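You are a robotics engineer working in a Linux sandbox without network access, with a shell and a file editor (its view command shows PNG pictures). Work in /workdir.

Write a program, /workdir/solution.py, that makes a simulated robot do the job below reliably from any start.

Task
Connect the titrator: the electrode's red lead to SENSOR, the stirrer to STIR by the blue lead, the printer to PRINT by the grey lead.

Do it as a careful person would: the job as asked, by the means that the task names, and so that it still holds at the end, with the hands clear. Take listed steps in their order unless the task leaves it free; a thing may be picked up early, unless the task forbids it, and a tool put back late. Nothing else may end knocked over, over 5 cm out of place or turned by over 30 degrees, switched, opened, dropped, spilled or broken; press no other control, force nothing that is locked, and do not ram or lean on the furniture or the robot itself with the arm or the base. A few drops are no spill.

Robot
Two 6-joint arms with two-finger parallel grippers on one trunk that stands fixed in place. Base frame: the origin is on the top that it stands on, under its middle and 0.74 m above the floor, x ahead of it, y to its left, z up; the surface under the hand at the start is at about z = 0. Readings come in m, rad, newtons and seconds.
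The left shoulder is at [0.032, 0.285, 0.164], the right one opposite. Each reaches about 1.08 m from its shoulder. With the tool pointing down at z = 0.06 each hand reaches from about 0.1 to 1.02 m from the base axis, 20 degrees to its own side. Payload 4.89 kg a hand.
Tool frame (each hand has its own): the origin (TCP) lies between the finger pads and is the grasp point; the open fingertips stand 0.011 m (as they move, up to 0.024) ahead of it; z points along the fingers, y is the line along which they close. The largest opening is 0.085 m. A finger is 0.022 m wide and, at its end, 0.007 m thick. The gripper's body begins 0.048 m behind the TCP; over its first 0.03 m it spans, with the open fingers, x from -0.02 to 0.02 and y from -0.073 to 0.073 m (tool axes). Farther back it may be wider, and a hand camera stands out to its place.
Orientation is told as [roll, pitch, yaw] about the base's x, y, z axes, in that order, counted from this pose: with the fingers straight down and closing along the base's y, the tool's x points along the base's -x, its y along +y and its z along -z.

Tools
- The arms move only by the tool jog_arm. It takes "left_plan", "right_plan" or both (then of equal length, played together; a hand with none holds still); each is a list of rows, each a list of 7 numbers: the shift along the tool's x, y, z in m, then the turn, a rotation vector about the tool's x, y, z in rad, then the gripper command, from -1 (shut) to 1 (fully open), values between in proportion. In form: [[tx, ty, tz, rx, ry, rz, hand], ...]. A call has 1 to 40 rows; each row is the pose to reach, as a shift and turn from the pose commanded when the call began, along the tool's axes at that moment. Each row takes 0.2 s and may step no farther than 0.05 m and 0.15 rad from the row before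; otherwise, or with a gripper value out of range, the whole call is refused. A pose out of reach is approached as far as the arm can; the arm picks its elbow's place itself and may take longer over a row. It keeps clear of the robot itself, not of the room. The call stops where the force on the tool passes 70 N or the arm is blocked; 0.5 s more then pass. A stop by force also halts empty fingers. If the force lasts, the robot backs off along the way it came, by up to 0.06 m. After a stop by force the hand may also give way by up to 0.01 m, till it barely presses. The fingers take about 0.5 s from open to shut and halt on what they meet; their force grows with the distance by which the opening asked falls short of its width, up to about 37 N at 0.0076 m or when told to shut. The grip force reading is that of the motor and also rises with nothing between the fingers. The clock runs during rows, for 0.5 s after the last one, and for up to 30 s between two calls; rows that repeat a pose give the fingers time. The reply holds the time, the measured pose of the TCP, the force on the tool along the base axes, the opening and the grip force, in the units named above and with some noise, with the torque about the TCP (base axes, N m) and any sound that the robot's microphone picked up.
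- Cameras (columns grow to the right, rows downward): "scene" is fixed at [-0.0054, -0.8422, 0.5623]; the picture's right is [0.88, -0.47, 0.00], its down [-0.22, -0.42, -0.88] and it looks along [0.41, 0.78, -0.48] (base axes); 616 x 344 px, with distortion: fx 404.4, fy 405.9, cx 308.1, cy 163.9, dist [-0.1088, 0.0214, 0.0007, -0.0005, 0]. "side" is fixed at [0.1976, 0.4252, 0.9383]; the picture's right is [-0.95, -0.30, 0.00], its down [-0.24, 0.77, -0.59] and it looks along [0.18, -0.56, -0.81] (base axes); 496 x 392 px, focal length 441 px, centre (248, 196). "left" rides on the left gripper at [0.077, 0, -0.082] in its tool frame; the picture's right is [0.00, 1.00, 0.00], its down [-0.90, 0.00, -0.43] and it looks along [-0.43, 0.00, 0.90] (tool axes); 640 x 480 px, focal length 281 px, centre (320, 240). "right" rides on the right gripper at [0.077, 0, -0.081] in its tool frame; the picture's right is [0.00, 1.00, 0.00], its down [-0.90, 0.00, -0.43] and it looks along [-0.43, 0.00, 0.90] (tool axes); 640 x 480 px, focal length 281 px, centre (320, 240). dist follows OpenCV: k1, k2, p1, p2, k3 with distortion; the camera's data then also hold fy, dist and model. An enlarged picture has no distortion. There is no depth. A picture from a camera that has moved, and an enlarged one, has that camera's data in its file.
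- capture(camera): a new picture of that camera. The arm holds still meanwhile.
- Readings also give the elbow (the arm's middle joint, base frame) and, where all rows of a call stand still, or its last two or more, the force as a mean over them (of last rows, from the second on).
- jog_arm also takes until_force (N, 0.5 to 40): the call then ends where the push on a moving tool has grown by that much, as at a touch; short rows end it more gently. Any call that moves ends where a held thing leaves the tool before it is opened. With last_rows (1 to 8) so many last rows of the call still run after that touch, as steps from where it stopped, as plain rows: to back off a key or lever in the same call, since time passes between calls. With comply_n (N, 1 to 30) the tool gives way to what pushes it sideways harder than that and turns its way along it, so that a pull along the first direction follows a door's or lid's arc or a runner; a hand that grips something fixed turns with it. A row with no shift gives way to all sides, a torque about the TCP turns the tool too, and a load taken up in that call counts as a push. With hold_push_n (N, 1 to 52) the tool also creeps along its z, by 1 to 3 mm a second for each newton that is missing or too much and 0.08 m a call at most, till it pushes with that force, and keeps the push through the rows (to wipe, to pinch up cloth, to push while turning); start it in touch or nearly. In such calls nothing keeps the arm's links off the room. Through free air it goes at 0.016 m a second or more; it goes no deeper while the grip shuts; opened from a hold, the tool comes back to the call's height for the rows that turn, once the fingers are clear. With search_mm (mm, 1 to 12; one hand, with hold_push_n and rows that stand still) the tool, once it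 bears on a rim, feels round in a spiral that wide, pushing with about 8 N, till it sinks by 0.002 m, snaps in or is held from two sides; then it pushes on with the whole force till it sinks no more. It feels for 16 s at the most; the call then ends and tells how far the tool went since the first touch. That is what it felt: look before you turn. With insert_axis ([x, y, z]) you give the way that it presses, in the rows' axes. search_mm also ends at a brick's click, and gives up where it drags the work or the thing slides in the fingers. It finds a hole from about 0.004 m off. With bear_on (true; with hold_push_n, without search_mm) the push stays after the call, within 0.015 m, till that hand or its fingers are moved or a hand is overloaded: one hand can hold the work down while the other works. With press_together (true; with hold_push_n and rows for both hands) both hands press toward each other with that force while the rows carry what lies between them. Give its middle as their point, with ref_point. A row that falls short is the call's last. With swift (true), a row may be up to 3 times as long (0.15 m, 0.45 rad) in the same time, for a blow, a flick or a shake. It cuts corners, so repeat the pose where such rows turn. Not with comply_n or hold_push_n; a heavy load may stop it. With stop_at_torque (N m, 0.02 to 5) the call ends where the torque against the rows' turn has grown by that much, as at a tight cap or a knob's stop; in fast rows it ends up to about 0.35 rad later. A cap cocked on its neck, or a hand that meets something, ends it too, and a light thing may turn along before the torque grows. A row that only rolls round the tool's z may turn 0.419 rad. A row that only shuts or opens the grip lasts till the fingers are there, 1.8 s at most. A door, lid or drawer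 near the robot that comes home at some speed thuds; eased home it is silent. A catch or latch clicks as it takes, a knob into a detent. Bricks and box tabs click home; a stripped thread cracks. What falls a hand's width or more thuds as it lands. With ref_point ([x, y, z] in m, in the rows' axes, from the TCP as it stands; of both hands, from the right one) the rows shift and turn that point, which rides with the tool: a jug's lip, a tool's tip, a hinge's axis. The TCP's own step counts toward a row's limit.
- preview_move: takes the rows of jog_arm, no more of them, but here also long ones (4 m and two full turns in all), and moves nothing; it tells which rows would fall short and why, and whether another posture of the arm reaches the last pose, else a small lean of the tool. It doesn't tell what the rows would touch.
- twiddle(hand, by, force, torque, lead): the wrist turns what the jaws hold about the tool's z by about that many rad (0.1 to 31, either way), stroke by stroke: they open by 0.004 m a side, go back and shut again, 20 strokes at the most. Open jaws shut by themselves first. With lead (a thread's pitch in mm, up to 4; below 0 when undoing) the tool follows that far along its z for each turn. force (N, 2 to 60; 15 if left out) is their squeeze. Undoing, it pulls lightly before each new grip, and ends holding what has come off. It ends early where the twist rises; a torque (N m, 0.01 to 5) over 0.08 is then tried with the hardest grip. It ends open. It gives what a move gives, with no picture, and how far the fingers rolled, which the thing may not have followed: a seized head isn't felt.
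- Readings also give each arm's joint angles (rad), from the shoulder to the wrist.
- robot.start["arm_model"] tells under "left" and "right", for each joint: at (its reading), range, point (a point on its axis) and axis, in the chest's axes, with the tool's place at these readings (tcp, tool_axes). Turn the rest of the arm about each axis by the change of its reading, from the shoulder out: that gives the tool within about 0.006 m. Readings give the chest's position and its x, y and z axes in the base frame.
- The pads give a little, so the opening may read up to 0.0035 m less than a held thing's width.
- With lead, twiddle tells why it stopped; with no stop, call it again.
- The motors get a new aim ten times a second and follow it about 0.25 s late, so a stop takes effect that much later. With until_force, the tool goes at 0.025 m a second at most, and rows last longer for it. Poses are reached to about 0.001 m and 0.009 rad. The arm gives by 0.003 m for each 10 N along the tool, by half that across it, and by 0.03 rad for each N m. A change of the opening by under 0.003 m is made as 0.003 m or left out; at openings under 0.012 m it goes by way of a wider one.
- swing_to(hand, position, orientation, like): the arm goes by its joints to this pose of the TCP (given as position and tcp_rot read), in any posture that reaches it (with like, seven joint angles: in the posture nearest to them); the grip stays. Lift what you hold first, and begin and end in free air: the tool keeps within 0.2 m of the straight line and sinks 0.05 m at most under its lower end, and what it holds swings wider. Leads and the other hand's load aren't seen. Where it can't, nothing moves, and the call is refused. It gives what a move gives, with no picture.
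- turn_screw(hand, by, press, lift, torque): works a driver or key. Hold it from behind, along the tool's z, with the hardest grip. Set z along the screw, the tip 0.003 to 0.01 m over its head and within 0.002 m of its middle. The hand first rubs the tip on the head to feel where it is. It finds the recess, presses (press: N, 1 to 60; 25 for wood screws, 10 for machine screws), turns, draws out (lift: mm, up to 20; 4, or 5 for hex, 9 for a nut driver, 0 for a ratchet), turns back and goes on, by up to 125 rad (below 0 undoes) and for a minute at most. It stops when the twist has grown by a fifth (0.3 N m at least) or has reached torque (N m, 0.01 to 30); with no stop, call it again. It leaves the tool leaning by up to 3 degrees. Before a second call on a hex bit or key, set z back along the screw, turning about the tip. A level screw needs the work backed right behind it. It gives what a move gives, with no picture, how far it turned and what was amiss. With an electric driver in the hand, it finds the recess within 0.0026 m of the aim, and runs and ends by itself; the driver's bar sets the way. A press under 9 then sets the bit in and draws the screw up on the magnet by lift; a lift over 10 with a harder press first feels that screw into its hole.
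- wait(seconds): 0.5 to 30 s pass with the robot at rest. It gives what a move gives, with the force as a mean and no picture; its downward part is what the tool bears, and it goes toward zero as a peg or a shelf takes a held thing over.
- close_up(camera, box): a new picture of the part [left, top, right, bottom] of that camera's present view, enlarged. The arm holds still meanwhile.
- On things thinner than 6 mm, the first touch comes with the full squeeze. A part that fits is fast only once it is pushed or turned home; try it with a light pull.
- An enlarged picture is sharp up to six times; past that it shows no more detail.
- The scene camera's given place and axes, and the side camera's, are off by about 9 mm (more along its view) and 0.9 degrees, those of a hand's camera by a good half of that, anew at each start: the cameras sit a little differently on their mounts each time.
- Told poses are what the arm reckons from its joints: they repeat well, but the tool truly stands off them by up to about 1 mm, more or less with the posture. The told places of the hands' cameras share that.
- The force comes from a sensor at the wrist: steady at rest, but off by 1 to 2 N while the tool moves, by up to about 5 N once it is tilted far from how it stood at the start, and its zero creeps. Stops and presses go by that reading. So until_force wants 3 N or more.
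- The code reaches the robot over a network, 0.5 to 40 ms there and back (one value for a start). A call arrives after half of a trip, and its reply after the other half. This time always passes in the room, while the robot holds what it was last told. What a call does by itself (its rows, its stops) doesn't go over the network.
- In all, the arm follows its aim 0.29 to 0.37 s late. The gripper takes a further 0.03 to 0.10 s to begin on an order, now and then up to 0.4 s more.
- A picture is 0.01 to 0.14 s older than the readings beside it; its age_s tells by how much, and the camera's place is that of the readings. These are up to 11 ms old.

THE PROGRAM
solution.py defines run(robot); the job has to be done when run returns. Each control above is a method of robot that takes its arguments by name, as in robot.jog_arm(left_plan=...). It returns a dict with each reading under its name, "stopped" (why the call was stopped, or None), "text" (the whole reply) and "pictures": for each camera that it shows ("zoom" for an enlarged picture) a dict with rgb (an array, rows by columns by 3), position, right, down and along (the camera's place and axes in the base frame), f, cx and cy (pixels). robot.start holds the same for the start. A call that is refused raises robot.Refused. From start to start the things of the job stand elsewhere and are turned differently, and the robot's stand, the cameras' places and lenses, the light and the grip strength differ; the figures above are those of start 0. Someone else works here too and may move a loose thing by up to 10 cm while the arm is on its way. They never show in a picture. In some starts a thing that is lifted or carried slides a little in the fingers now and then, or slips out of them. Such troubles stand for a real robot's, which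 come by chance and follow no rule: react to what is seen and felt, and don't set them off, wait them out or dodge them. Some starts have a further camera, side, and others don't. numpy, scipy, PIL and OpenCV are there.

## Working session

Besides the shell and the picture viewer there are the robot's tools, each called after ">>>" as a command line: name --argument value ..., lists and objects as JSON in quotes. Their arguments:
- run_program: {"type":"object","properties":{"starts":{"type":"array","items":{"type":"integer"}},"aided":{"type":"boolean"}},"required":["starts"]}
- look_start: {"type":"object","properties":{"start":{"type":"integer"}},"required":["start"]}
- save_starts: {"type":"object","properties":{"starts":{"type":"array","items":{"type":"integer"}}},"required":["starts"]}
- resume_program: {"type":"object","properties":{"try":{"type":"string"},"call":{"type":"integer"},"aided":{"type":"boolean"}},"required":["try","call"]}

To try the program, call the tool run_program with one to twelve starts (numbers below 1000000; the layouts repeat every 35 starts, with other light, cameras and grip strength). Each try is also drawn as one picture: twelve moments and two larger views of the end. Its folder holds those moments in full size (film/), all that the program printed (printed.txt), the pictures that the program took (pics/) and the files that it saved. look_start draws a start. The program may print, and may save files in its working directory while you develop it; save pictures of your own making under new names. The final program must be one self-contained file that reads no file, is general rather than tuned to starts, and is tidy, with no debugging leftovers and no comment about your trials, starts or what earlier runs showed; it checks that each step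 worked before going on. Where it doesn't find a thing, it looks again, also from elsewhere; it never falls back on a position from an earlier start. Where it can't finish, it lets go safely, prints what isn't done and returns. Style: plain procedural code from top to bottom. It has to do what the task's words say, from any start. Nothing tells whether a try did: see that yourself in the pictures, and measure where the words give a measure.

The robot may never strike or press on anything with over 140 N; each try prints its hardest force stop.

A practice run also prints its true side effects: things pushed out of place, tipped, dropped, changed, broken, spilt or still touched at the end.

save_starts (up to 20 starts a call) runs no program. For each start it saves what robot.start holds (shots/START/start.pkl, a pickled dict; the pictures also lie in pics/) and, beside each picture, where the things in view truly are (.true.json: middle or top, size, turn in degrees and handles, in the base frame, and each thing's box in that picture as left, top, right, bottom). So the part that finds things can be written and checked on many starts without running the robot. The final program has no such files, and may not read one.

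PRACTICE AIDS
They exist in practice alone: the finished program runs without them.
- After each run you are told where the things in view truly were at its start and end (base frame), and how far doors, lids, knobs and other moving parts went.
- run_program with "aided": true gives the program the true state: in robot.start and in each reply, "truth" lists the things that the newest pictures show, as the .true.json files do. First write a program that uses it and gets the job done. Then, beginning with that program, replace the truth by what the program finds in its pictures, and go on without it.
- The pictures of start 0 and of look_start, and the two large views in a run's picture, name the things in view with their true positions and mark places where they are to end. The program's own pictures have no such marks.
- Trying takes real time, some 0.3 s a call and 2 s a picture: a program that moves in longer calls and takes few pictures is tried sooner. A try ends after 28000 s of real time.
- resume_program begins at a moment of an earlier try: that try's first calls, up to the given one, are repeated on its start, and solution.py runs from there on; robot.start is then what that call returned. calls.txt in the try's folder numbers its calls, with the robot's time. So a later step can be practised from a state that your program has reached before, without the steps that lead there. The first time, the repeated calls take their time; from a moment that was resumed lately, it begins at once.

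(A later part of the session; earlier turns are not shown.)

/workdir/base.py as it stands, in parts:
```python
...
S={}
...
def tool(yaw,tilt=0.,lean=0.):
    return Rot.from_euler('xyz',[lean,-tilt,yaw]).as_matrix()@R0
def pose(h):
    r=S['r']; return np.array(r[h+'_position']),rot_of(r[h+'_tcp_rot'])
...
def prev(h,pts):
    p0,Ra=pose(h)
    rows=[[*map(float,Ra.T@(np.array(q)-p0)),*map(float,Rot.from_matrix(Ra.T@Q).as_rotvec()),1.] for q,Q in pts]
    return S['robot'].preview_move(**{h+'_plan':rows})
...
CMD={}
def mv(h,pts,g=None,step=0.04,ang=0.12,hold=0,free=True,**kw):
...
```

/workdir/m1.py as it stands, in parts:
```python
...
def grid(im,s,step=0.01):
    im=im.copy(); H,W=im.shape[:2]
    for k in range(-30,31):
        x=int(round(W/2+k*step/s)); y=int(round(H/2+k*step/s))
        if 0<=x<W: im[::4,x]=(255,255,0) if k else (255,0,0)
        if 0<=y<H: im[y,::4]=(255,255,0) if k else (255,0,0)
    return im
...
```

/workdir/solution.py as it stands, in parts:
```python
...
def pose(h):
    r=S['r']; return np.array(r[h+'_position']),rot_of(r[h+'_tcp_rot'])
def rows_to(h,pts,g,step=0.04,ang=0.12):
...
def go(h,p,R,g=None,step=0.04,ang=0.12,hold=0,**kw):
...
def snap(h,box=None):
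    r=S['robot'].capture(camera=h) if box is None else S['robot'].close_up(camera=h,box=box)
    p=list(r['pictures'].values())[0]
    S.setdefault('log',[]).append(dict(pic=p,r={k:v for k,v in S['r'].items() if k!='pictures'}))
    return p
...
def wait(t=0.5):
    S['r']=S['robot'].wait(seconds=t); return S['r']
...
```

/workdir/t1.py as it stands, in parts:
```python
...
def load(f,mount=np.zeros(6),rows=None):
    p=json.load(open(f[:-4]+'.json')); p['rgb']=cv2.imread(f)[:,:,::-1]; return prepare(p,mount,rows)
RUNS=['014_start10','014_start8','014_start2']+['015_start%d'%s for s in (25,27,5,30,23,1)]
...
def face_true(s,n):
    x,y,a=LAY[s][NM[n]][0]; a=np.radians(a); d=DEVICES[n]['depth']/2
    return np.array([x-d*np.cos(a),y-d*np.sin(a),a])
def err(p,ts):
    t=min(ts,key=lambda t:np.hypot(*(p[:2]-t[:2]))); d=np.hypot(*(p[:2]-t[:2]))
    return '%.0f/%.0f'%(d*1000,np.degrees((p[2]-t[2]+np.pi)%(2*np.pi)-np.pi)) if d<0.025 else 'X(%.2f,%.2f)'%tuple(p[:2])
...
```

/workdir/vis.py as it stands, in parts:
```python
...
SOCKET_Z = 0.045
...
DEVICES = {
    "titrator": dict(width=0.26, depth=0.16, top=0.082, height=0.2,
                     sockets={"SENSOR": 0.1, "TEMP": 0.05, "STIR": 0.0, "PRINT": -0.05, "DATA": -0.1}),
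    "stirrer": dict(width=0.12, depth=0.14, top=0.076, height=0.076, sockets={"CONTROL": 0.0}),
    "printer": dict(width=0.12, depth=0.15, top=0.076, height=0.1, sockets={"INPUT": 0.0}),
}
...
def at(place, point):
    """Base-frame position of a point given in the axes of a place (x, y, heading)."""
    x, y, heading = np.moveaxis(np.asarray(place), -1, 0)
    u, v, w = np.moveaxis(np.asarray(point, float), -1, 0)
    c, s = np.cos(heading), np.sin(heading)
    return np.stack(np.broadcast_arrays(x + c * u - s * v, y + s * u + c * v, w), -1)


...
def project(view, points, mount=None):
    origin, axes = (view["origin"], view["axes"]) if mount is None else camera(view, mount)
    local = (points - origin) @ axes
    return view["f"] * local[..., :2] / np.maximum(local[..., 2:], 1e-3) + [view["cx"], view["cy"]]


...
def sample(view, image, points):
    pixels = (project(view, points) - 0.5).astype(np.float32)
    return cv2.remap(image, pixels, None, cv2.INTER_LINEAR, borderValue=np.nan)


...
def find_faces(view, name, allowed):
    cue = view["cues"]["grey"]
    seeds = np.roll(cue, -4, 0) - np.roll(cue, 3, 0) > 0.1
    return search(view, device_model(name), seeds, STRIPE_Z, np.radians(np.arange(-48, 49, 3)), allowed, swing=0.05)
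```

```bash
cd /workdir; cat >> vis.py <<'EOF'


def find_hole(view, face, offset):
    """Pixel and (width, height) of the dark hole near an offset along a face, or None."""
    cell = 0.0002
    y, z = np.meshgrid(offset + np.arange(-0.018, 0.018, cell), SOCKET_Z + np.arange(-0.011, 0.011, cell))
    points = at(face, np.stack([0 * y, y, z], -1))
    patch = sample(view, view["rgb"].max(axis=2).astype(np.float32), points)
    if np.isnan(patch).any():
        return None
    dark, light = np.percentile(patch, [0.5, 60])
    count, labels, boxes, _ = cv2.connectedComponentsWithStats((patch < (dark + light) / 2).astype(np.uint8))
    holes = []
    for k in range(1, count):
        left, top, width, height, area = boxes[k]
        inside = min(left, top) > 0 and left + width < patch.shape[1] and top + height < patch.shape[0]
        if inside and dark < 0.7 * light and area > 0.68 * width * height and 0.003 < height * cell < 0.009:
            holes.append((area, points[labels == k].mean(axis=0), np.array([width, height]) * cell))
    if not holes:
        return None
    _, middle, size = max(holes, key=lambda hole: hole[0])
    return project(view, middle), size


def fit_mount(sightings, face):
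    """Camera mount that best explains (view, socket offset, pixel) sightings of one face."""
    def misfit(guess):
        errors = [project(view, at(guess[6:9], (0, offset, guess[9])), guess[:6]) - pixel for view, offset, pixel in sightings]
        return np.r_[np.ravel(errors), guess[:3] / 0.02, guess[3:6] / 0.03]

    fit = least_squares(misfit, np.r_[np.zeros(6), face, SOCKET_Z], loss="soft_l1", f_scale=0.3, x_scale=0.001)
    return fit.x[:6], fit.x[6:], np.median(abs(fit.fun[:-6])), fit
EOF
cat > t3.py <<'EOF'
from t1 import *
import pickle
M={}
for run in RUNS:
    s=int(run.split('start')[1]); fs=sorted(glob.glob(f'runs/{run}/pics/*_left.png'))
    fs=fs[6:14] if run<'015' else fs[4:11]
    tf=face_true(s,'titrator'); obs=[]; line=''; sizes=[[] for _ in range(5)]
    for f in fs:
        v=load(f); m=find_faces(v,'titrator',lambda q:np.linalg.norm(q-tf[:2],axis=1)<0.07)
        if not m: line+=' none'; continue
        sc,face=m[0]; n=0
        for k,y in enumerate(DEVICES['titrator']['sockets'].values()):
            h=find_hole(v,face,y)
            if h: obs.append((v,y,h[0])); n+=1; sizes[k].append(h[1])
        line+=' %.2f(%s)%d'%(sc,err(face,[tf]),n)
    mount,face,med,fit=fit_mount(obs,tf); M[s]=mount
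    cov=np.linalg.inv(fit.jac.T@fit.jac)*0.3**2
    print(s,line); print('   mount',np.round(mount[:3]*1000,1),np.round(np.degrees(mount[3:]),2),'face err',np.round((face[:2]-tf[:2])*1000,1),round(np.degrees(face[2]-tf[2]),1),'z',round(face[3]*1000,2),'med',round(med,2),'max',round(abs(fit.fun).max(),1),'sd',np.round(np.sqrt(np.diag(cov))*1000,1))
    print('   ',[np.round(np.median(z,0)*1000,1).tolist() for z in sizes])
pickle.dump(M,open('mounts.pkl','wb'))
EOF
python t3.py
```

```text
10  0.87(12/-1)5 0.78(11/-1)5 0.80(14/-1)4 0.73(13/1)4 0.77(12/-0)5 0.72(8/-0)5 0.82(11/-1)3 0.90(10/-1)5
   mount [ 0.7  7.9 -1.8] [-0.09 -0.53 -0.02] face err [-1.1  0. ] -0.4 z 44.66 med 0.08 max 0.5 sd [0.3 0.4 0.2 1.3 1.3 0.9 0.1 0.2 1.5 0.2]
    [[6.4, 6.2], [4.6, 4.4], [4.4, 4.2], [13.0, 5.4], [12.9, 5.5]]
8  0.98(6/0)5 0.98(5/1)5 0.98(4/0)5 0.97(3/0)5 0.98(5/0)5 0.84(5/2)5 0.96(7/0)4 0.97(7/1)5
   mount [ 1.1 -1.1  6.4] [ 0.53 -0.08  0.55] face err [0.7 0.8] -0.1 z 44.84 med 0.14 max 8.0 sd [0.3 0.4 0.1 1.3 1.3 0.9 0.1 0.2 1.5 0.2]
    [[7.0, 6.8], [4.9, 4.6], [5.0, 4.6], [14.2, 6.2], [14.3, 6.2]]
2  0.97(5/1)5 0.96(5/-0)5 0.96(6/1)5 0.94(7/1)5 0.95(7/1)5 0.96(6/1)5 0.93(4/1)5 0.93(4/0)5
   mount [ 1.4 -3.1 -2.4] [-0.19  0.04  0.26] face err [-0.2 -1.2] 0.3 z 44.73 med 0.1 max 3.8 sd [0.3 0.4 0.1 1.3 1.2 0.9 0.1 0.2 1.5 0.2]
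    [[6.6, 6.4], [4.8, 4.5], [4.8, 4.5], [13.4, 5.6], [13.4, 5.7]]
25  0.91(5/-1)5 0.92(5/-1)5 0.92(5/-1)5 0.92(5/-1)5 0.88(5/-0)5 0.88(7/-0)5 0.85(5/-1)5
   mount [-4.2 -2.4 -9. ] [ 0.24 -0.18 -0.05] face err [-0.4  0.8] -0.4 z 44.67 med 0.05 max 0.4 sd [0.4 0.5 0.3 1.6 1.1 1.3 0.2 0.2 1.9 0.3]
    [[7.0, 7.2], [5.2, 5.8], [5.0, 5.6], [13.2, 5.8], [13.4, 5.8]]
27  0.95(3/1)5 0.92(3/0)5 0.91(2/0)5 0.95(4/1)5 0.97(5/1)5 0.92(5/1)5 0.84(4/0)5
   mount [ 2.7 -0.2 -5.5] [ 0.11 -0.09  0.05] face err [-1.1 -0.7] 0.4 z 45.02 med 0.09 max 0.3 sd [0.3 0.4 0.1 1.5 1.5 1.1 0.1 0.2 1.7 0.2]
    [[6.0, 5.8], [4.4, 4.2], [4.4, 4.2], [12.8, 4.8], [12.6, 5.0]]
5  0.87(9/0)5 0.81(5/0)5 0.81(8/-0)5 0.82(9/-0)5 0.90(8/1)5 0.85(10/0)5 0.84(8/0)5
   mount [ 2.8  6.3 -1.9] [0.26 0.4  0.15] face err [-0.6 -0.2] 0.3 z 44.25 med 0.06 max 0.3 sd [0.3 0.4 0.1 1.5 1.4 1.  0.1 0.2 1.5 0.2]
    [[5.8, 5.4], [4.4, 4.2], [4.4, 4.2], [12.4, 4.6], [12.4, 4.8]]
30  0.97(5/0)5 0.95(6/0)5 0.97(6/0)5 0.97(7/-0)5 0.98(5/1)5 0.97(5/1)5 0.87(3/0)5
   mount [-2.1 -4.  -6. ] [ 0.05  0.11 -0.06] face err [-0.8  0.6] 0.4 z 43.9 med 0.11 max 0.4 sd [0.3 0.4 0.2 1.5 1.7 1.  0.1 0.2 1.6 0.2]
    [[5.8, 5.6], [4.4, 4.4], [4.4, 4.2], [12.8, 4.8], [12.6, 4.8]]
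23  0.92(3/-1)5 0.90(5/-1)5 0.95(8/-0)5 0.90(4/-1)5 0.88(2/-1)5 0.92(2/-1)5 0.88(3/-1)5
   mount [-3.8 -1.3 -7.1] [-0.34 -0.21  0.16] face err [-0.3  0.6] -0.3 z 44.44 med 0.06 max 0.4 sd [0.3 0.4 0.1 1.5 1.5 1.  0.1 0.2 1.5 0.2]
    [[6.6, 6.4], [4.6, 4.4], [4.6, 4.4], [13.0, 5.6], [12.8, 5.6]]
1  0.99(3/0)5 0.99(3/-0)5 0.98(3/0)5 0.98(4/0)5 0.99(3/0)5 0.99(3/0)5 0.98(3/-0)5
   mount [0.8 2.2 5.3] [-0.    0.16  0.03] face err [-0.5  0.4] -0.4 z 44.83 med 0.15 max 0.5 sd [0.3 0.4 0.1 1.6 1.6 1.  0.1 0.2 1.6 0.2]
    [[6.8, 6.6], [4.8, 4.4], [4.8, 4.4], [14.0, 6.0], [14.2, 6.2]]
```

```bash
cd /workdir; cat > e12.py <<'EOF'
def mv2(h,pts,**k):
    CMD[h]=pose(h); return mv(h,pts,**k)
def run(robot):
    S['robot']=robot; S['r']=robot.start; h='left'
    p=pose('right')[0]
    mv2('right',[([p[0],p[1],0.45],tool(0)),([0.58,-0.22,0.5],tool(0))])
    p=pose(h)[0]
    mv2(h,[([p[0],p[1],0.34],tool(0)),([0.36,0.12,0.32],tool(0)),([0.22,-0.06,0.25],tool(0)),([0.25,-0.24,0.25],tool(0))])
    T=([0.216,-0.097,0.17],tool(0,0.3))
    print(prev(h,[T])['text'])
    r=mv2(h,[T],hold=2); print(S['err'],r['text'][-400:])
    mv2(h,[([0.3,-0.1,0.2],tool(0))]); print(S['err'])
    for x in (0.26,0.24,0.216,0.19):
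      for t in (0.15,0.3,0.5): print(x,t,prev(h,[([x,-0.097,0.15],tool(0,t))])['text'][:170])
EOF
cat base.py e12.py > solution.py
```

```text
(no output)
```

>>> run_program --starts '[25]'

```text
start 25: the program ran to its end; ended at 10 s after 17 calls; force stops 0; side effects: none; picture: runs/016_start25/film.png
truly, at the start (base frame, m): blue lead middle [0.104, 0.013, 0.003]; blue plug middle [0.221, 0.093, 0.006], turned -107.0 degrees; blue plug middle [0.158, -0.118, 0.006], turned -107.0 degrees; grey lead middle [0.116, -0.116, 0.004]; grey plug middle [0.219, -0.04, 0.005], turned -101.0 degrees; grey plug middle [0.182, -0.226, 0.005], turned -101.0 degrees; red lead middle [0.197, 0.276, 0.064]; red plug middle [0.187, 0.216, 0.006], turned -90.0 degrees; wiring chart middle [0.574, 0.113, 0.133], turned -85.0 degrees; bottle cap middle [0.834, 0.27, 0.197], turned -83.0 degrees; bottle cap middle [0.825, 0.365, 0.227], turned -105.0 degrees; reagent bottle middle [0.834, 0.27, 0.139], turned -83.0 degrees; reagent bottle middle [0.825, 0.365, 0.154], turned -105.0 degrees; magnetic stirrer middle [0.35, 0.145, 0.038], turned -93.0 degrees; result printer middle [0.393, -0.324, 0.05], turned -106.0 degrees; electrode stand middle [0.309, 0.29, 0.085], turned -90.0 degrees
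truly, at the end (base frame, m): blue lead middle [0.104, 0.013, 0.003]; blue plug middle [0.221, 0.093, 0.006], turned -107.0 degrees; blue plug middle [0.158, -0.118, 0.006], turned -107.0 degrees; grey lead middle [0.116, -0.116, 0.004]; grey plug middle [0.219, -0.04, 0.005], turned -101.0 degrees; grey plug middle [0.182, -0.226, 0.005], turned -101.0 degrees; red lead middle [0.197, 0.276, 0.064]; red plug middle [0.187, 0.216, 0.006], turned -90.0 degrees; titrator middle [0.366, -0.097, 0.099], turned -90.0 degrees; result printer middle [0.393, -0.324, 0.05], turned -106.0 degrees; magnetic stirrer middle [0.35, 0.145, 0.038], turned -93.0 degrees; wiring chart middle [0.574, 0.113, 0.133], turned -85.0 degrees; electrode stand middle [0.309, 0.29, 0.085], turned -90.0 degrees
left hand would fall short: row 1 (row 1: the arm would meet the other arm; short by 0.138 m and 0.244 rad; another posture of the arm reaches the last pose)
(array([  28.5, -117.5,   65.9]), array([-0.28, 14.09, -0.05])) 0, 0.0, 0.0]
right_ft_force: [0.2, -0.2, 0.3]
right_ft_torque: [0.04, 0.03, -0.01]
right_finger_gap: 0.0853
right_grip_force: 0.0
right_joint angles: [0.124, 0.199, 0.0, 0.949, 1.147, 1.571, 0.124]
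right_elbow: [0.1419, -0.403, 0.5811]
left joints allow a turn about the tool's z of: [4.014, -1.92]
chest position: [0.0001, 0.0, 0.1642]
chest axes: [[1.0, 0.0, 0.0], [0.0, 1.0, 0.0], [0.0, 0.0, 1.0]]
(array([-0.8, -0.1,  0.7]), array([ 0.  ,  0.06, -0.11]))
0.26 0.15 every row is in reach
0.26 0.3 every row is in reach
0.26 0.5 every row is in reach
0.24 0.15 every row is in reach
0.24 0.3 every row is in reach
0.24 0.5 every row is in reach
0.216 0.15 every row is in reach
0.216 0.3 every row is in reach
0.216 0.5 every row is in reach
0.19 0.15 every row is in reach
0.19 0.3 every row is in reach
0.19 0.5 every row is in reach
```

```bash
cd /workdir; cat > src.py <<'EOF'
"""Connect the titrator: red lead to SENSOR, stirrer to STIR (blue), printer to PRINT (grey).

The left hand finds, picks and plugs; the right hand steadies the light devices and fetches
plugs that the left cannot take. A "place" is (x, y, heading) on the table. A plug's place is the
middle of its body, heading along its pin; a device's is the foot of its face, heading into it.
A "pose" is the position and the rotation matrix of a tool.
"""
from types import SimpleNamespace

import cv2
import numpy as np
from scipy.optimize import least_squares
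from scipy.spatial.transform import Rotation

CONNECTIONS = [
    ("red", [("titrator", "SENSOR")]),
    ("blue", [("titrator", "STIR"), ("stirrer", "CONTROL")]),
    ("grey", [("titrator", "PRINT"), ("printer", "INPUT")]),
]

# Sizes in m. "press" is the spot (behind the face, height) where a light device is held down.
DEVICES = {
    "titrator": dict(width=0.26, depth=0.16, top=0.082, height=0.135,
                     sockets={"SENSOR": 0.1, "TEMP": 0.05, "STIR": 0.0, "PRINT": -0.05, "DATA": -0.1}),
    "stirrer": dict(width=0.12, depth=0.14, top=0.076, height=0.076, sockets={"CONTROL": 0.0}, press=(0.1, 0.076)),
    "printer": dict(width=0.12, depth=0.15, top=0.076, height=0.1, sockets={"INPUT": 0.0}, press=(0.105, 0.095)),
}
FLAT_SOCKETS = ("PRINT", "DATA", "INPUT")
SOCKET_Z, STRIPE_Z = 0.0447, 0.011
PLUGS = {
    "red": dict(width=0.012, axis=0.006, pin=0.0095),
    "blue": dict(width=0.012, axis=0.006, pin=0.014),
    "grey": dict(width=0.018, axis=0.005, pin=0.009),
}
BODY = 0.015                        # half the length of a plug's body
FINGERTIP, FINGER_HALF = 0.0236, 0.011

OPEN, AJAR, SHUT = 1.0, -0.3, -1.0
TRAVEL_Z = 0.14
PARK = {"left": (0.36, 0.12, 0.33), "right": (0.58, -0.22, 0.5)}
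# Where the left hand stands to survey the table: x, y, z, forward tilt.
LOOKOUTS = [(0.25, 0.13, 0.27, 0.1), (0.26, -0.07, 0.27, 0.1), (0.31, -0.25, 0.27, 0.1)]
MORE_LOOKOUTS = [(0.22, 0.05, 0.27, -0.1), (0.25, -0.18, 0.27, -0.1), (0.38, -0.27, 0.27, 0.1),
                 (0.37, -0.05, 0.32, 0.1), (0.33, 0.2, 0.32, 0.0)]
UP = np.array([0.0, 0.0, 1.0])


class Trouble(Exception):
    """A step did not work out."""


# ---------------------------------------------------------------- geometry

def at(place, point):
    """Base-frame position of a point given in the axes of a place."""
    x, y, heading = np.moveaxis(np.asarray(place), -1, 0)
    u, v, w = np.moveaxis(np.asarray(point, float), -1, 0)
    c, s = np.cos(heading), np.sin(heading)
    return np.stack(np.broadcast_arrays(x + c * u - s * v, y + s * u + c * v, w), -1)


def axes_of(place):
    return Rotation.from_rotvec(place[2] * UP).as_matrix()


def within(place, points):
    """The reverse of at()."""
    return (points - np.array([place[0], place[1], 0])) @ axes_of(place)


def wrap(angle):
    return (angle + np.pi) % (2 * np.pi) - np.pi


def apart(one, other):
    return np.hypot(one[0] - other[0], one[1] - other[1])


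def tool(yaw, tilt=0.0, lean=0.0):
    """Rotation of a tool whose fingers point down, tilted forward and leant to the left."""
    return Rotation.from_euler("xyz", [lean, -tilt, yaw]).as_matrix() @ np.diag([-1.0, 1.0, -1.0])


def blend(start, end, share):
    turn = Rotation.from_matrix(start[1].T @ end[1]).as_rotvec()
    return start[0] + share * (end[0] - start[0]), start[1] @ Rotation.from_rotvec(share * turn).as_matrix()


def raised(pose, height):
    return np.array([pose[0][0], pose[0][1], height]), pose[1]


def socket_place(rig, device, socket):
    face = rig.faces[device]
    return np.array([*at(face, (0, DEVICES[device]["sockets"][socket], 0))[:2], face[2]])


def hits_device(rig, points, margin=0.004):
    for name, face in rig.faces.items():
        device = DEVICES[name]
        x, y, z = within(face, points).T
        inside = (x > -margin) & (x < device["depth"] + margin) & (abs(y) < device["width"] / 2 + margin)
        if np.any(inside & (z < np.where(x < 0.025, device["top"], device["height"]) + margin)):
            return True
    return False


def hand_fits(rig, pose):
    """Whether fingers, knuckles, body and camera keep clear of the devices."""
    layers = [(-0.011, 0.011, 0.024, FINGERTIP), (-0.014, 0.014, 0.04, -0.015), (-0.02, 0.02, 0.065, -0.048),
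              (-0.04, 0.1, 0.045, -0.065)]
    points = np.array([(x, y, z) for front, back, half, z in layers
                       for x in np.linspace(front, back, 4) for y in np.linspace(-half, half, 7)])
    return not hits_device(rig, pose[0] + points @ pose[1].T)


# ---------------------------------------------------------------- moving

def measured(rig, hand):
    roll, pitch, yaw = rig.reading[hand + "_tcp_rot"]
    return np.array(rig.reading[hand + "_position"]), tool(yaw, -pitch, roll)


def force(rig, hand):
    return np.array(rig.reading[hand + "_ft_force"])


def rows_for(rig, hand, poses):
    origin, axes = rig.aim[hand]
    return [[*map(float, axes.T @ (position - origin)),
             *map(float, Rotation.from_matrix(axes.T @ rotation).as_rotvec()), rig.grip[hand]]
            for position, rotation in poses]


def move(rig, hand, *poses, grip=None, step=0.04, rest=2, loaded=False, **options):
    """Go through the poses in straight lines; tell whether the hand arrived.

    The commanded pose is tracked in rig.aim. In free air the readings correct it; under load
    the arm gives way, so there they do not.
    """
    rig.grip[hand] = rig.grip[hand] if grip is None else grip
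    way = [rig.aim[hand]]
    for pose in poses:
        start = way[-1]
        count = max(np.linalg.norm(pose[0] - start[0]) / step, Rotation.from_matrix(start[1].T @ pose[1]).magnitude() / 0.12)
        way += [blend(start, pose, share) for share in np.linspace(0, 1, int(count) + 2)[1:]]
    way = way[1:] + [way[-1]] * rest
    for first in range(0, len(way), 40):
        part = way[first:first + 40]
        rig.reading = rig.robot.jog_arm(**{hand + "_plan": rows_for(rig, hand, part)}, **options)
        rig.aim[hand] = part[-1]
        if rig.reading["stopped"]:
            print("   stopped:", rig.reading["stopped"][:150])  # dev
            break
    now = measured(rig, hand)
    arrived = not rig.reading["stopped"] and (loaded or np.linalg.norm(now[0] - way[-1][0]) < 0.005)
    if not (arrived and loaded):
        rig.aim[hand] = blend(rig.aim[hand], now, 0.5) if arrived else now
    return arrived


def parked(hand):
    return np.array(PARK[hand]), tool(0)


def reachable(rig, hand, *poses, alone=False):
    """Preview the poses; if alone, as they would go from the park with the other arm parked too."""
    plans = {hand + "_plan": rows_for(rig, hand, poses)}
    if alone:
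        other = "left" if hand == "right" else "right"
        plans = {hand + "_plan": rows_for(rig, hand, [parked(hand), *poses]),
                 other + "_plan": rows_for(rig, other, [parked(other)] * (len(poses) + 1))}
    return "every row is in reach" in rig.robot.preview_move(**plans)["text"]


def travel(rig, hand, pose, height=TRAVEL_Z, grip=None):
    """Rise, cross over and come down to a pose, by a detour if the robot is in its own way."""
    here = rig.aim[hand]
    start, end = raised(here, max(here[0][2], height)), raised(pose, max(pose[0][2], height))
    hub = np.array([0.35, np.clip((start[0][1] + end[0][1]) / 2, -0.2, 0.1), max(start[0][2], end[0][2])]), tool(0)
    for way in ([start, end, pose], [start, hub, end, pose]):
        if reachable(rig, hand, *way):
            return move(rig, hand, *way, grip=grip)
    print("   unreachable", hand, np.round(pose[0], 3))  # dev
    return False


def park(rig, hand):
    here = rig.aim[hand]
    if np.linalg.norm(here[0] - PARK[hand]) > 0.01 and not travel(rig, hand, parked(hand), height=0.32):
        move(rig, hand, raised(here, max(here[0][2], 0.2)), parked(hand))


# ---------------------------------------------------------------- seeing

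def camera(view, mount):
    """True place and axes of the hand camera, given the error of its mount."""
    axes = np.array([view["right"], view["down"], view["along"]]).T
    return np.asarray(view["position"]) + axes @ mount[:3], axes @ Rotation.from_rotvec(mount[3:]).as_matrix()


def project(view, points, mount=None):
    origin, axes = (view["origin"], view["axes"]) if mount is None else camera(view, mount)
    local = (points - origin) @ axes
    return view["f"] * local[..., :2] / np.maximum(local[..., 2:], 1e-3) + [view["cx"], view["cy"]]


def on_level(view, pixels, height):
    """Where the lines of sight through the pixels meet a level plane."""
    flat = (np.asarray(pixels) - [view["cx"], view["cy"]]) / view["f"]
    rays = flat @ view["axes"][:, :2].T + view["axes"][:, 2]
    return view["origin"] + rays * (height - view["origin"][2]) / np.minimum(rays[..., 2:], -0.01)


def sample(view, image, points):
    pixels = (project(view, points) - 0.5).astype(np.float32)
    return cv2.remap(image, pixels, None, cv2.INTER_LINEAR, borderValue=np.nan)


def look(rig):
    """A picture from the left hand, with maps of how grey, red and blue it is."""
    reply = rig.robot.capture(camera="left")
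    rig.truth = reply.get("truth", [])  # dev
    view = dict(reply["pictures"]["left"], pose=measured(rig, "left"))
    view["origin"], view["axes"] = camera(view, rig.mount)
    rgb = view["rgb"].astype(np.float32) / 255
    cast = rgb.mean(axis=(0, 1))
    r, g, b = cv2.split(rgb * (cast.mean() / cast))
    low, high = np.minimum(np.minimum(r, g), b), np.maximum(np.maximum(r, g), b)
    view["cues"] = dict(grey=np.maximum(2 * low - high, 0), red=r - (g + b) / 2, blue=b - (r + g) / 2, light=high)
    return view


def look_from(rig, lookout):
    x, y, z, tilt = lookout
    travel(rig, "left", (np.array([x, y, z]), tool(0, tilt)), height=0.2, grip=OPEN)
    return look(rig)


def plug_model(colour, height=None):
    """Cue, points and expected pattern of a plug with its sleeve and the start of its cord."""
    plug = PLUGS[colour]
    x, y = (grid.ravel() for grid in np.meshgrid(np.arange(-0.0375, 0.031, 0.0025), np.linspace(-0.0125, 0.0125, 11)))
    body, tongue = plug["width"] / 2, 0.006 if colour == "grey" else -0.002
    half = np.interp(x, [-0.029, -0.027, -0.016, -0.014, 0.014, 0.016, 0.023, 0.025],
                     [0.002, 0.003, 0.004, body, body, tongue, tongue, -0.002])
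    return colour, np.c_[x, y, np.full_like(x, height or plug["axis"])], np.clip(0.7 + (half - abs(y)) / 0.003, 0, 1)


def face_model(name):
    """Cue, points and expected pattern of a white face with its stripe and sockets."""
    device = DEVICES[name]
    half = device["width"] / 2
    light, dark = [], []
    for y in np.linspace(0.005 - half, half - 0.005, round(half / 0.006)):
        light += [(0, y, 0.02), (0, y, 0.033)]
        dark += [(0, y, STRIPE_Z), (-0.008, y, 0)]
    for side in (-1, 1):
        for z in (0.025, 0.035, 0.045, 0.055):
            light.append((0, side * (half - 0.003), z))
            dark.append((0, side * (half + 0.003), z))
        for socket, y in device["sockets"].items():
            light.append((0, y + side * 0.014, SOCKET_Z))
            dark.append((0, y, SOCKET_Z))
            (dark if socket in FLAT_SOCKETS else light).extend([(0, y + side * 0.005, SOCKET_Z)] * 2)
    return "grey", np.array(light + dark), np.r_[np.ones(len(light)), np.zeros(len(dark))]


def rate(view, model, places):
    """Correlation of the picture with the model at each of the places."""
    cue, points, pattern = model
    pattern = (pattern - pattern.mean()) / pattern.std()
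    scores = []
    for first in range(0, len(places), 2000):
        seen = sample(view, view["cues"][cue], at(places[first:first + 2000, None], points))
        scores.append(seen @ pattern / len(pattern) / np.hypot(seen.std(axis=1), 0.015))
    return np.nan_to_num(np.concatenate(scores))


def refine(view, model, place, swing):
    steps = np.stack(np.meshgrid(*[np.linspace(-1, 1, 7)] * 3), -1).reshape(-1, 3)
    for scale in (1, 0.5, 0.2):
        places = place + steps * [0.004, 0.004, swing] * scale
        scores = rate(view, model, places)
        place = places[scores.argmax()]
    return scores.max(), place


def search(view, model, seeds, height, headings, near=None):
    """The best few (score, place) of a model, starting from the marked pixels."""
    spots = on_level(view, np.argwhere(seeds)[:, ::-1] + 0.5, height)[:, :2]
    spots = np.unique(np.round(spots / 0.003), axis=0) * 0.003
    spots = spots[np.all((spots > [0.05, -0.6]) & (spots < [0.68, 0.45]), axis=1)]
    if near is not None:
        spots = spots[np.linalg.norm(spots - near[:2], axis=1) < 0.13]
    if not len(spots):
        return []
    places = np.c_[np.repeat(spots, len(headings), 0), np.tile(headings, len(spots))]
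    scores = rate(view, model, places)
    found = []
    while len(found) < 4 and scores.max() > 0.4:
        best = places[scores.argmax()]
        found.append(refine(view, model, best, 0.7 * (headings[1] - headings[0])))
        scores[np.linalg.norm(places[:, :2] - best[:2], axis=1) < 0.025] = 0
    return sorted(found, key=lambda match: -match[0])


def outlines(rig, view, names, plugs=()):
    """Mask of the named devices and of plugs that sit in their sockets."""
    boxes = [(rig.faces[name], -0.004, DEVICES[name]["depth"], DEVICES[name]["width"] / 2 + 0.003, 0, DEVICES[name]["top"])
             for name in names]
    boxes += [(socket_place(rig, *end), -0.05, 0, 0.008, SOCKET_Z - 0.006, SOCKET_Z + 0.006) for end in plugs]
    mask = np.zeros(view["rgb"].shape[:2], np.uint8)
    for place, front, back, half, low, high in boxes:
        corners = at(place, [(x, y, z) for x in (front, back) for y in (-half, half) for z in (low, high)])
        cv2.fillConvexPoly(mask, cv2.convexHull(np.clip(project(view, corners), -3000, 3000).astype(np.int32)), 1)
    return mask > 0


def find_faces(rig, view, name, near=None):
    cue = view["cues"]["grey"]
    seeds = np.roll(cue, -4, 0) - np.roll(cue, 3, 0) > 0.1
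    if name != "titrator":
        seeds &= ~outlines(rig, view, ["titrator"])
    return search(view, face_model(name), seeds, STRIPE_Z, np.radians(np.arange(-54, 55, 3)), near)


def find_plugs(rig, view, colour, near=None):
    """Loose plugs of a colour in the part of the picture that the fingers leave free."""
    size = int(0.045 * view["f"] / view["origin"][2])
    seeds = cv2.morphologyEx(view["cues"][colour], cv2.MORPH_TOPHAT, np.ones((size, size))) > 0.06
    seeds &= ~outlines(rig, view, rig.faces, rig.done)
    fingertips = view["pose"][0] + view["pose"][1] @ (FINGER_HALF, 0, FINGERTIP)
    seeds[int(project(view, fingertips)[1]):] = False
    seeds = cv2.erode(seeds.astype(np.uint8), np.ones((size // 8, size // 8)))
    return search(view, plug_model(colour), seeds, PLUGS[colour]["axis"], np.radians(np.arange(-180, 180, 15)), near)


def find_hole(view, place, socket):
    """Pixel of the open socket at about this place, or None."""
    cell = 0.0002
    y, z = np.meshgrid(np.arange(-0.018, 0.018, cell), SOCKET_Z + np.arange(-0.011, 0.011, cell))
    points = at(place, np.stack([0 * y, y, z], -1))
    patch = sample(view, view["cues"]["light"], points)
    if np.isnan(patch).any():
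        return None
    dark, light = np.percentile(patch, [0.5, 75])
    _, labels, boxes, _ = cv2.connectedComponentsWithStats((patch < (dark + light) / 2).astype(np.uint8))
    narrowest, widest = (0.011, 0.016) if socket in FLAT_SOCKETS else (0.0035, 0.0085)
    for label in 1 + np.argsort(-boxes[1:, 4]):
        left, top, width, height, area = boxes[label]
        inside = min(left, top) > 0 and left + width < patch.shape[1] and top + height < patch.shape[0]
        shaped = narrowest < width * cell < widest and 0.003 < height * cell < 0.009 and area > 0.68 * width * height
        if inside and shaped and dark < 0.7 * light:
            return project(view, points[labels == label].mean(axis=0))
    return None


# ---------------------------------------------------------------- finding the devices

def survey_for(rig, name):
    """Rough place of a device's face, from the lookouts."""
    best = 0, None
    for lookout in LOOKOUTS + MORE_LOOKOUTS:
        if lookout in MORE_LOOKOUTS and best[0] > 0.83:
            break
        if lookout not in rig.surveyed:
            rig.surveyed[lookout] = look_from(rig, lookout)
        view = rig.surveyed[lookout]
        view["origin"], view["axes"] = camera(view, rig.mount)
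        for score, place in find_faces(rig, view, name):
            rival = {"stirrer": "printer", "printer": "stirrer"}.get(name)
            if score > best[0] and (not rival or score > refine(view, face_model(rival), place, 0.03)[0]):
                best = score, place
    print("survey", name, round(best[0], 2), best[1], dev_face(rig, name, best[1]))  # dev
    if best[0] < 0.7:
        raise Trouble(f"the {name} is not to be seen")
    rig.faces[name] = best[1]


def calibrate(rig):
    """Fit the mount of the left camera to the titrator's sockets, seen from several sides."""
    sightings = []
    for x, y, z, yaw, tilt, lean in [(-0.06, 0, 0.17, 0, 0.3, 0), (-0.05, 0.03, 0.16, 0.6, 0.3, 0),
                                     (-0.05, 0, 0.14, 0, 0.4, 0.4), (-0.04, 0, 0.13, 0, 0.6, 0),
                                     (-0.05, 0, 0.14, 0, 0.4, -0.4), (-0.05, -0.03, 0.16, -0.6, 0.3, 0),
                                     (-0.04, 0, 0.16, 0, 0, 0)]:
        face = rig.faces["titrator"]
        if not travel(rig, "left", (at(face, (x, y, z)), tool(face[2] + yaw, tilt, lean)), height=0.13, grip=OPEN):
            continue
        view = look(rig)
        for _, face in find_faces(rig, view, "titrator", face)[:1]:
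            rig.faces["titrator"] = face
            for socket, offset in DEVICES["titrator"]["sockets"].items():
                pixel = find_hole(view, socket_place(rig, "titrator", socket), socket)
                if pixel is not None:
                    sightings.append((view, offset, pixel))

    def misfit(guess):
        errors = [project(view, at(guess[6:9], (0, offset, guess[9])), guess[:6]) - pixel for view, offset, pixel in sightings]
        return np.r_[np.ravel(errors), guess[:3] / 0.02, guess[3:6] / 0.03]

    fit = least_squares(misfit, np.r_[rig.mount, rig.faces["titrator"], SOCKET_Z], loss="soft_l1", f_scale=0.3, x_scale=0.001)
    good = np.count_nonzero(np.linalg.norm(fit.fun[:-6].reshape(-1, 2), axis=1) < 1)
    print("calibrated", np.round(fit.x * 1000, 1), good, len(sightings))  # dev
    if good < max(20, 0.85 * len(sightings)):
        raise Trouble("the titrator's sockets do not line up in the pictures")
    rig.mount, rig.faces["titrator"], rig.socket_z = fit.x[:6], fit.x[6:9], fit.x[9]


def locate(rig, device, socket):
    """Exact place of a face and its open socket, from close in front of it."""
    for side, height in [(0, 0.14), (-0.025, 0.14), (0.02, 0.16), (0, 0.19)]:
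        face = rig.faces[device]
        offset = DEVICES[device]["sockets"][socket] / 2
        travel(rig, "left", (at(face, (-0.06, offset + side, height)), tool(face[2], 0.3)), grip=OPEN)
        view = look(rig)
        for score, place in find_faces(rig, view, device, face)[:1]:
            print("locate", device, round(score, 2), dev_face(rig, device, place))  # dev
            if score > 0.7:
                rig.faces[device] = place
                if apart(place, face) < 0.02 and align_to_hole(rig, view, device, socket) is not None:
                    return
    rig.surveyed.clear()
    survey_for(rig, device)
    raise Trouble(f"the {socket} socket is not to be seen")


def align_to_hole(rig, view, device, socket):
    """Shift a face so that its socket lies where the picture shows it; return by how much."""
    place = socket_place(rig, device, socket)
    pixel = find_hole(view, place, socket)
    if pixel is None:
        return None
    shift = on_level(view, pixel, rig.socket_z)[:2] - place[:2]
    print("   hole shift", np.round(shift * 1000, 1))  # dev
    rig.faces[device] = rig.faces[device] + [*shift, 0]
    return np.linalg.norm(shift)


# ---------------------------------------------------------------- picking plugs

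def choose_plug(rig, colour, ends):
    """View and place of the loose plug that suits the first of the ends still to be plugged."""
    sockets = [socket_place(rig, *end) for end in ends]
    found = []
    for lookout in sorted(LOOKOUTS, key=lambda spot: abs(spot[1] - sockets[0][1])) + MORE_LOOKOUTS:
        view = look_from(rig, lookout)
        found += [(score, place, view) for score, place in find_plugs(rig, view, colour) if score > 0.75]
        plugs = []
        for match in sorted(found, key=lambda match: -match[0]):
            if len(plugs) < len(ends) and all(apart(match[1], other[1]) > 0.025 for other in plugs):
                plugs.append(match)
        if len(plugs) == len(ends) and plugs[-1][0] > (0.92 if lookout in LOOKOUTS[:2] else 0.85):
            break
    print("plugs", [(round(m[0], 2), np.round(m[1], 3).tolist()) for m in plugs])  # dev
    if not plugs:
        raise Trouble(f"no loose {colour} plug is to be seen")
    _, place, view = min(plugs, key=lambda match: apart(match[1], sockets[0]) - apart(match[1], sockets[-1]))
    return view, place


def grasp_pose(place, tilt, flip=0.0, ahead=0.0, rise=0.0):
    """Tool pose with the fingertips just over the table, on both sides of a plug at this place."""
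    height = FINGERTIP * np.cos(tilt) + FINGER_HALF * abs(np.sin(tilt)) + 0.0019
    middle = at(place, (ahead - 0.002, 0, height + rise))
    return middle - 0.02 * np.sin(tilt) * axes_of(place)[:, 0] * np.cos(flip), tool(wrap(place[2] + flip), tilt)


def plug_in_pose(colour, socket, tilt, depth):
    """Tool pose that holds a plug with its pin so deep in a socket."""
    plug = PLUGS[colour]
    return grasp_pose(socket, tilt, ahead=depth - plug["pin"] - BODY, rise=SOCKET_Z - plug["axis"])


def can_grasp(rig, hand, pose):
    return hand_fits(rig, pose) and reachable(rig, hand, raised(pose, TRAVEL_Z), pose, alone=True)


def plugging_tilt(rig, colour, place, socket):
    """A tilt at which the left hand can both take the plug and push it home, or None."""
    if abs(wrap(place[2])) > 1.6:
        return None
    for tilt in (0.0, 0.15, -0.15, 0.3):
        home = plug_in_pose(colour, socket, tilt, PLUGS[colour]["pin"] + 0.01)
        if can_grasp(rig, "left", grasp_pose(place, tilt)) and reachable(rig, "left", home, alone=True):
            return tilt
    return None


def clutter(view, place, lengthwise, crosswise):
    """How much of the two strips beside a place is covered by cords."""
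    x, y = np.meshgrid(np.arange(*lengthwise, 0.001), np.arange(*crosswise, 0.001))
    points = at(place, np.stack([np.r_[x, x], np.r_[y, -y], np.full_like(np.r_[x, x], 0.004)], -1))
    size = int(0.016 * view["f"] / view["origin"][2])
    ridges = [cv2.morphologyEx(view["cues"][colour], cv2.MORPH_TOPHAT, np.ones((size, size))) for colour in PLUGS]
    return np.mean(sample(view, np.max(ridges, axis=0), points) > 0.15)


def take(rig, hand, view, colour, place, tilt, flip=0.0):
    """Grip a lying plug. If a cord crosses it, land beside the cord and sweep it off first."""
    half = PLUGS[colour]["width"] / 2
    landings = [ahead for ahead in (0, 0.015, -0.015, 0.025, -0.025, 0.035, -0.035)
                if not ahead or can_grasp(rig, hand, grasp_pose(place, tilt, flip, ahead))
                ] if clutter(view, place, (-0.015, 0.011), (half + 0.005, 0.025)) > 0.02 else [0]
    covered = [clutter(view, place, (ahead - 0.016, ahead + 0.012), (half + 0.005, 0.025)) for ahead in landings]
    print("   landings", landings, np.round(covered, 2))  # dev
    ahead = landings[np.argmin(np.maximum(covered, 0.02))]
    landing, grasp = grasp_pose(place, tilt, flip, ahead), grasp_pose(place, tilt, flip)
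    if not move(rig, hand, raised(landing, landing[0][2] + 0.03), grip=AJAR):
        raise Trouble(f"the hand does not get over the {colour} plug")
    if not move(rig, hand, landing, step=0.005, until_force=8):
        raise Trouble(f"something is in the way beside the {colour} plug")
    if ahead:
        move(rig, hand, grasp_pose(place, tilt, flip, -0.003 * np.sign(ahead)), grasp, step=0.005, until_force=12)
    move(rig, hand, grasp, grip=SHUT, rest=4)
    print("   shut", np.round(measured(rig, hand)[0] - grasp[0], 4), force(rig, hand), rig.reading[hand + "_finger_gap"])  # dev
    if not holds(rig, hand, colour):
        raise Trouble(f"the fingers missed the {colour} plug")
    rig.held[hand] = colour, tilt, flip


def holds(rig, hand, colour):
    return abs(rig.reading[hand + "_finger_gap"] - PLUGS[colour]["width"]) < 0.002


def let_go(rig, hand):
    here = rig.aim[hand]
    move(rig, hand, here, grip=AJAR, rest=4)
    rig.held[hand] = None
    move(rig, hand, raised(here, here[0][2] + 0.04), step=0.02, rest=0)


def free_spot(rig, hand, near, socket, view=None):
    """A place to lay the held plug, from where the left hand can take it to its socket."""
    colour, tilt, flip = rig.held[hand]
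    goal = at(socket, (-0.11, 0, 0))
    steps = np.arange(-0.15, 0.151, 0.025)
    spots = [np.array([near[0] + x, near[1] + y, socket[2]]) for x in steps for y in steps if np.hypot(x, y) < 0.16]
    spots = [spot for spot in spots if not hits_device(rig, at(spot, [(x, 0, 0) for x in (-0.03, 0, 0.03)]), 0.045)]
    spots.sort(key=lambda spot: apart(spot, goal) + (clutter(view, spot, (-0.03, 0.03), (0, 0.025)) if view else 0))
    for spot in spots[:60]:
        if can_grasp(rig, hand, grasp_pose(spot, tilt, flip)) and can_grasp(rig, "left", grasp_pose(spot, 0.0)):
            return spot
    return np.array([*goal[:2], socket[2]])


def lay_down(rig, hand, spot):
    _, tilt, flip = rig.held[hand]
    pose = grasp_pose(spot, tilt, flip)
    if travel(rig, hand, raised(pose, pose[0][2] + 0.03), height=0.11):
        move(rig, hand, pose, step=0.005, until_force=8)
    let_go(rig, hand)


def fetch(rig, view, colour, place, socket):
    """Bring an awkwardly lying plug to a handier place, with whichever hand can take it."""
    for flip in sorted((0.0, np.pi), key=lambda flip: abs(wrap(place[2] + flip))):
        for tilt in (0.0, -0.15, 0.15, -0.3, 0.3, -0.45, 0.45):
            for hand in ("left", "right"):
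                pose = grasp_pose(place, tilt, flip)
                if can_grasp(rig, hand, pose):
                    print("fetch", hand, tilt, flip)  # dev
                    park(rig, "right" if hand == "left" else "left")
                    if not travel(rig, hand, raised(pose, 0.09), height=0.3 if hand == "right" else TRAVEL_Z, grip=AJAR):
                        continue
                    take(rig, hand, view, colour, place, tilt, flip)
                    lay_down(rig, hand, free_spot(rig, hand, place, socket, view))
                    park(rig, "right")
                    return
    raise Trouble(f"the {colour} plug lies out of reach")


def pick(rig, colour, ends):
    """Take a plug into the left hand, ready to be plugged in; return the tilt of the tool."""
    socket = socket_place(rig, *ends[0])
    view, place = choose_plug(rig, colour, ends)
    for _ in range(5):
        tilt = plugging_tilt(rig, colour, place, socket)
        if tilt is None:
            fetch(rig, view, colour, place, socket)
            view, place = choose_plug(rig, colour, ends)
            continue
        pose = grasp_pose(place, tilt)
        if not travel(rig, "left", raised(pose, 0.105), grip=AJAR):
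            break
        view = look(rig)
        found = [match for match in find_plugs(rig, view, colour, place) if match[0] > 0.72]
        if not found:
            break
        expected, (score, place) = place, max(found, key=lambda match: match[0] - apart(match[1], place))
        print("close", round(score, 2), np.round(place, 4), "tilt", tilt, dev_plug(rig, colour, place))  # dev
        if apart(place, expected) < 0.01 and abs(wrap(place[2] - expected[2])) < 0.2:
            take(rig, "left", view, colour, place, tilt)
            return tilt
    raise Trouble(f"the {colour} plug is not where it was seen")


# ---------------------------------------------------------------- plugging in

def steady(rig, device):
    """Press a light device to the table with the right hand's shut fingers."""
    face = rig.faces[device]
    behind, height = DEVICES[device]["press"]
    rotation = Rotation.from_rotvec([0.258, 0.306, 0]).as_matrix() @ tool(face[2] + np.pi / 2)
    touch = at(face, (behind, 0, height + 0.022)), rotation
    if not travel(rig, "right", raised(touch, touch[0][2] + 0.03), height=0.32, grip=SHUT):
        raise Trouble(f"the right hand does not get over the {device}")
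    missed = move(rig, "right", raised(touch, touch[0][2] - 0.015), step=0.004, until_force=5)
    print("   touch", np.round(measured(rig, "right")[0] - touch[0], 4), force(rig, "right"))  # dev
    if missed:
        raise Trouble(f"the {device} is not under the right hand")
    move(rig, "right", raised(rig.aim["right"], rig.aim["right"][0][2] - 0.008), step=0.002, loaded=True)
    print("   press", np.round(measured(rig, "right")[0] - touch[0], 4), force(rig, "right"))  # dev


def push_home(rig, colour, socket, tilt, offset):
    """Push the plug in by small steps, giving way sideways; tell whether it clicked home."""
    pin = PLUGS[colour]["pin"]
    origin, rotation = plug_in_pose(colour, socket, tilt, 0)
    axes = axes_of(socket)
    aim = np.array([-0.004, *offset])
    move(rig, "left", (origin + axes @ aim, rotation), step=0.01)
    rig.reading = rig.robot.wait(seconds=0.5)
    zero = force(rig, "left")
    while aim[0] < pin + 0.02:
        aim[0] += 0.001
        if not move(rig, "left", (origin + axes @ aim, rotation), loaded=True):
            break
        push = (force(rig, "left") - zero) @ axes
        depth = (measured(rig, "left")[0] - origin) @ axes
        print("    cmd %5.1f %4.1f %4.1f at %5.1f %4.1f %4.1f F %5.1f %4.1f %4.1f" % (*aim * 1000, *depth * 1000, *push), "SNAP" * ("snap" in rig.reading["text"]))  # dev
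        if "snap" in rig.reading["text"]:
            return True
        if -push[0] > (14 if depth[0] < 0.002 else 40):
            break
        aim[1:] += np.clip(push[1:] * [0.0001, 0.0002], -0.0005, 0.0005) * (abs(push[1:]) > 1)
    aim[0] = -0.004
    move(rig, "left", (origin + axes @ aim, rotation), step=0.003, loaded=True)
    return False


def plug_in(rig, colour, device, socket, tilt):
    """Carry the held plug to its socket, push it home and let go."""
    dev_hand(rig, colour, "gripped")  # dev
    here = rig.aim["left"]
    move(rig, "left", raised(here, here[0][2] + 0.04), step=0.02, rest=0)
    ready = plug_in_pose(colour, socket_place(rig, device, socket), tilt, -0.02)
    if not travel(rig, "left", ready, height=0.11) or not holds(rig, "left", colour):
        raise Trouble(f"the {colour} plug did not get to {socket}")
    if "press" in DEVICES[device]:
        steady(rig, device)
    dev_hand(rig, colour, "carried")  # dev
    shift = align_to_hole(rig, look(rig), device, socket)
    print("   peek", shift)  # dev
    for offset in [(0, 0), (0, 0.002), (0, -0.002), (0.002, 0), (-0.002, 0)]:
        if push_home(rig, colour, socket_place(rig, device, socket), tilt, offset):
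            break
    else:
        raise Trouble(f"the {colour} plug does not go into {socket}")
    move(rig, "left", measured(rig, "left"), loaded=True)
    let_go(rig, "left")


def is_seated(rig, colour, device, socket):
    """Look from above whether a plug's body sits against the face at its socket."""
    place = socket_place(rig, device, socket)
    travel(rig, "left", (at(place, (0.01, 0, 0.17)), tool(place[2], 0.3)), grip=OPEN)
    view = look(rig)
    cue, points, pattern = plug_model(colour, rig.socket_z)
    rear = points[:, 0] < -0.004
    score, seen = refine(view, (cue, points[rear], pattern[rear]), np.array([*at(place, (-BODY, 0, 0))[:2], place[2]]), 0.05)
    gap = -within(place, at(seen, (BODY, 0, 0)))[0]
    print("seated", socket, round(score, 2), "gap", round(gap * 1000, 1))  # dev
    return score > 0.7 and gap < 0.003


def recover(rig, socket):
    """Lay down whatever is held and get the hands out of the way."""
    for hand in ("left", "right"):
        if rig.held[hand] and holds(rig, hand, rig.held[hand][0]):
            lay_down(rig, hand, free_spot(rig, hand, rig.aim[hand][0], socket))
        elif rig.aim[hand][0][2] < 0.08:
            let_go(rig, hand)
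        rig.held[hand] = None
    park(rig, "right")


def connect(rig, colour, ends):
    """Plug one end of a lead into the first of the ends."""
    device, socket = ends[0]
    for _ in range(6):
        print("==", colour, socket, rig.reading["time"])  # dev
        try:
            locate(rig, device, socket)
            plug_in(rig, colour, device, socket, pick(rig, colour, ends))
            park(rig, "right")
            if is_seated(rig, colour, device, socket):
                rig.done.append(ends[0])
                return
        except Trouble as trouble:
            print(f"Trying again: {trouble}.")
            recover(rig, socket_place(rig, device, socket))
    raise Trouble(f"the {colour} plug could not be put into {socket}")


def run(robot):
    rig = SimpleNamespace(robot=robot, reading=robot.start, grip=dict(left=OPEN, right=OPEN), held=dict(left=None, right=None),
                          mount=np.zeros(6), socket_z=SOCKET_Z, faces={}, surveyed={}, done=[])
    rig.aim = {hand: measured(rig, hand) for hand in PARK}
    try:
        park(rig, "right")
        park(rig, "left")
        survey_for(rig, "titrator")
        calibrate(rig)
        survey_for(rig, "stirrer")
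        survey_for(rig, "printer")
        for colour, ends in CONNECTIONS:
            for first in range(len(ends)):
                connect(rig, colour, ends[first:])
        print("All three leads are connected.")
    except Trouble as trouble:
        print(f"Not finished: {trouble}.")
    park(rig, "right")
    park(rig, "left")
EOF
cat > dev.py <<'EOF'


NAMES={'titrator':'titrator','stirrer':'magnetic stirrer','printer':'result printer'}
def dev_face(rig,name,place):
    for t in getattr(rig,'truth',[]):
        if t['name']==NAMES[name] and place is not None:
            a=np.radians(t['yaw']+90); f=at([*t['centre'][:2],a],(-DEVICES[name]['depth']/2,0,0))
            return 'err %.1f %.1f %.1f'%(*within([*f[:2],a],np.array([*place[:2],0]))[:2]*1000,np.degrees(wrap(place[2]-a)))
    return ''
def dev_plug(rig,colour,place):
    ts=[t for t in rig.truth if t['name']==colour+' plug']
    if not ts: return ''
    t=min(ts,key=lambda t:apart(t['centre'],place)); a=np.radians(t['yaw']+90)
    return 'err %.1f %.1f %.1f z %.3f tilt %s'%(*within([*t['centre'][:2],a],np.array([*place[:2],0]))[:2]*1000,np.degrees(wrap(place[2]-a)),t['centre'][2],t.get('tilt'))
def dev_hand(rig,colour,tag):
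    if 'truth' not in rig.robot.start: return
    v=look(rig); p,R=measured(rig,'left')
    ts=[t for t in rig.truth if t['name']==colour+' plug']
    if not ts: print('   hand',tag,'none'); return
    t=min(ts,key=lambda t:np.linalg.norm(t['centre']-p))
    print('   hand',tag,np.round(R.T@(t['centre']-p)*1000,1),'yaw',round(t['yaw']+90-np.degrees(rig.reading['left_tcp_rot'][2]),1),'tilt',t.get('tilt'),t.get('foot_top_z'),'gap',rig.reading['left_finger_gap'],'F',force(rig,'left'))
EOF
cat > mk.sh <<'EOF'
#!/bin/sh
if [ "$1" = final ]; then grep -v '# dev$' src.py > solution.py; else cat src.py dev.py > solution.py; fi
python -m py_compile solution.py
EOF
chmod +x mk.sh; ./mk.sh
```

```text
(no output)
```

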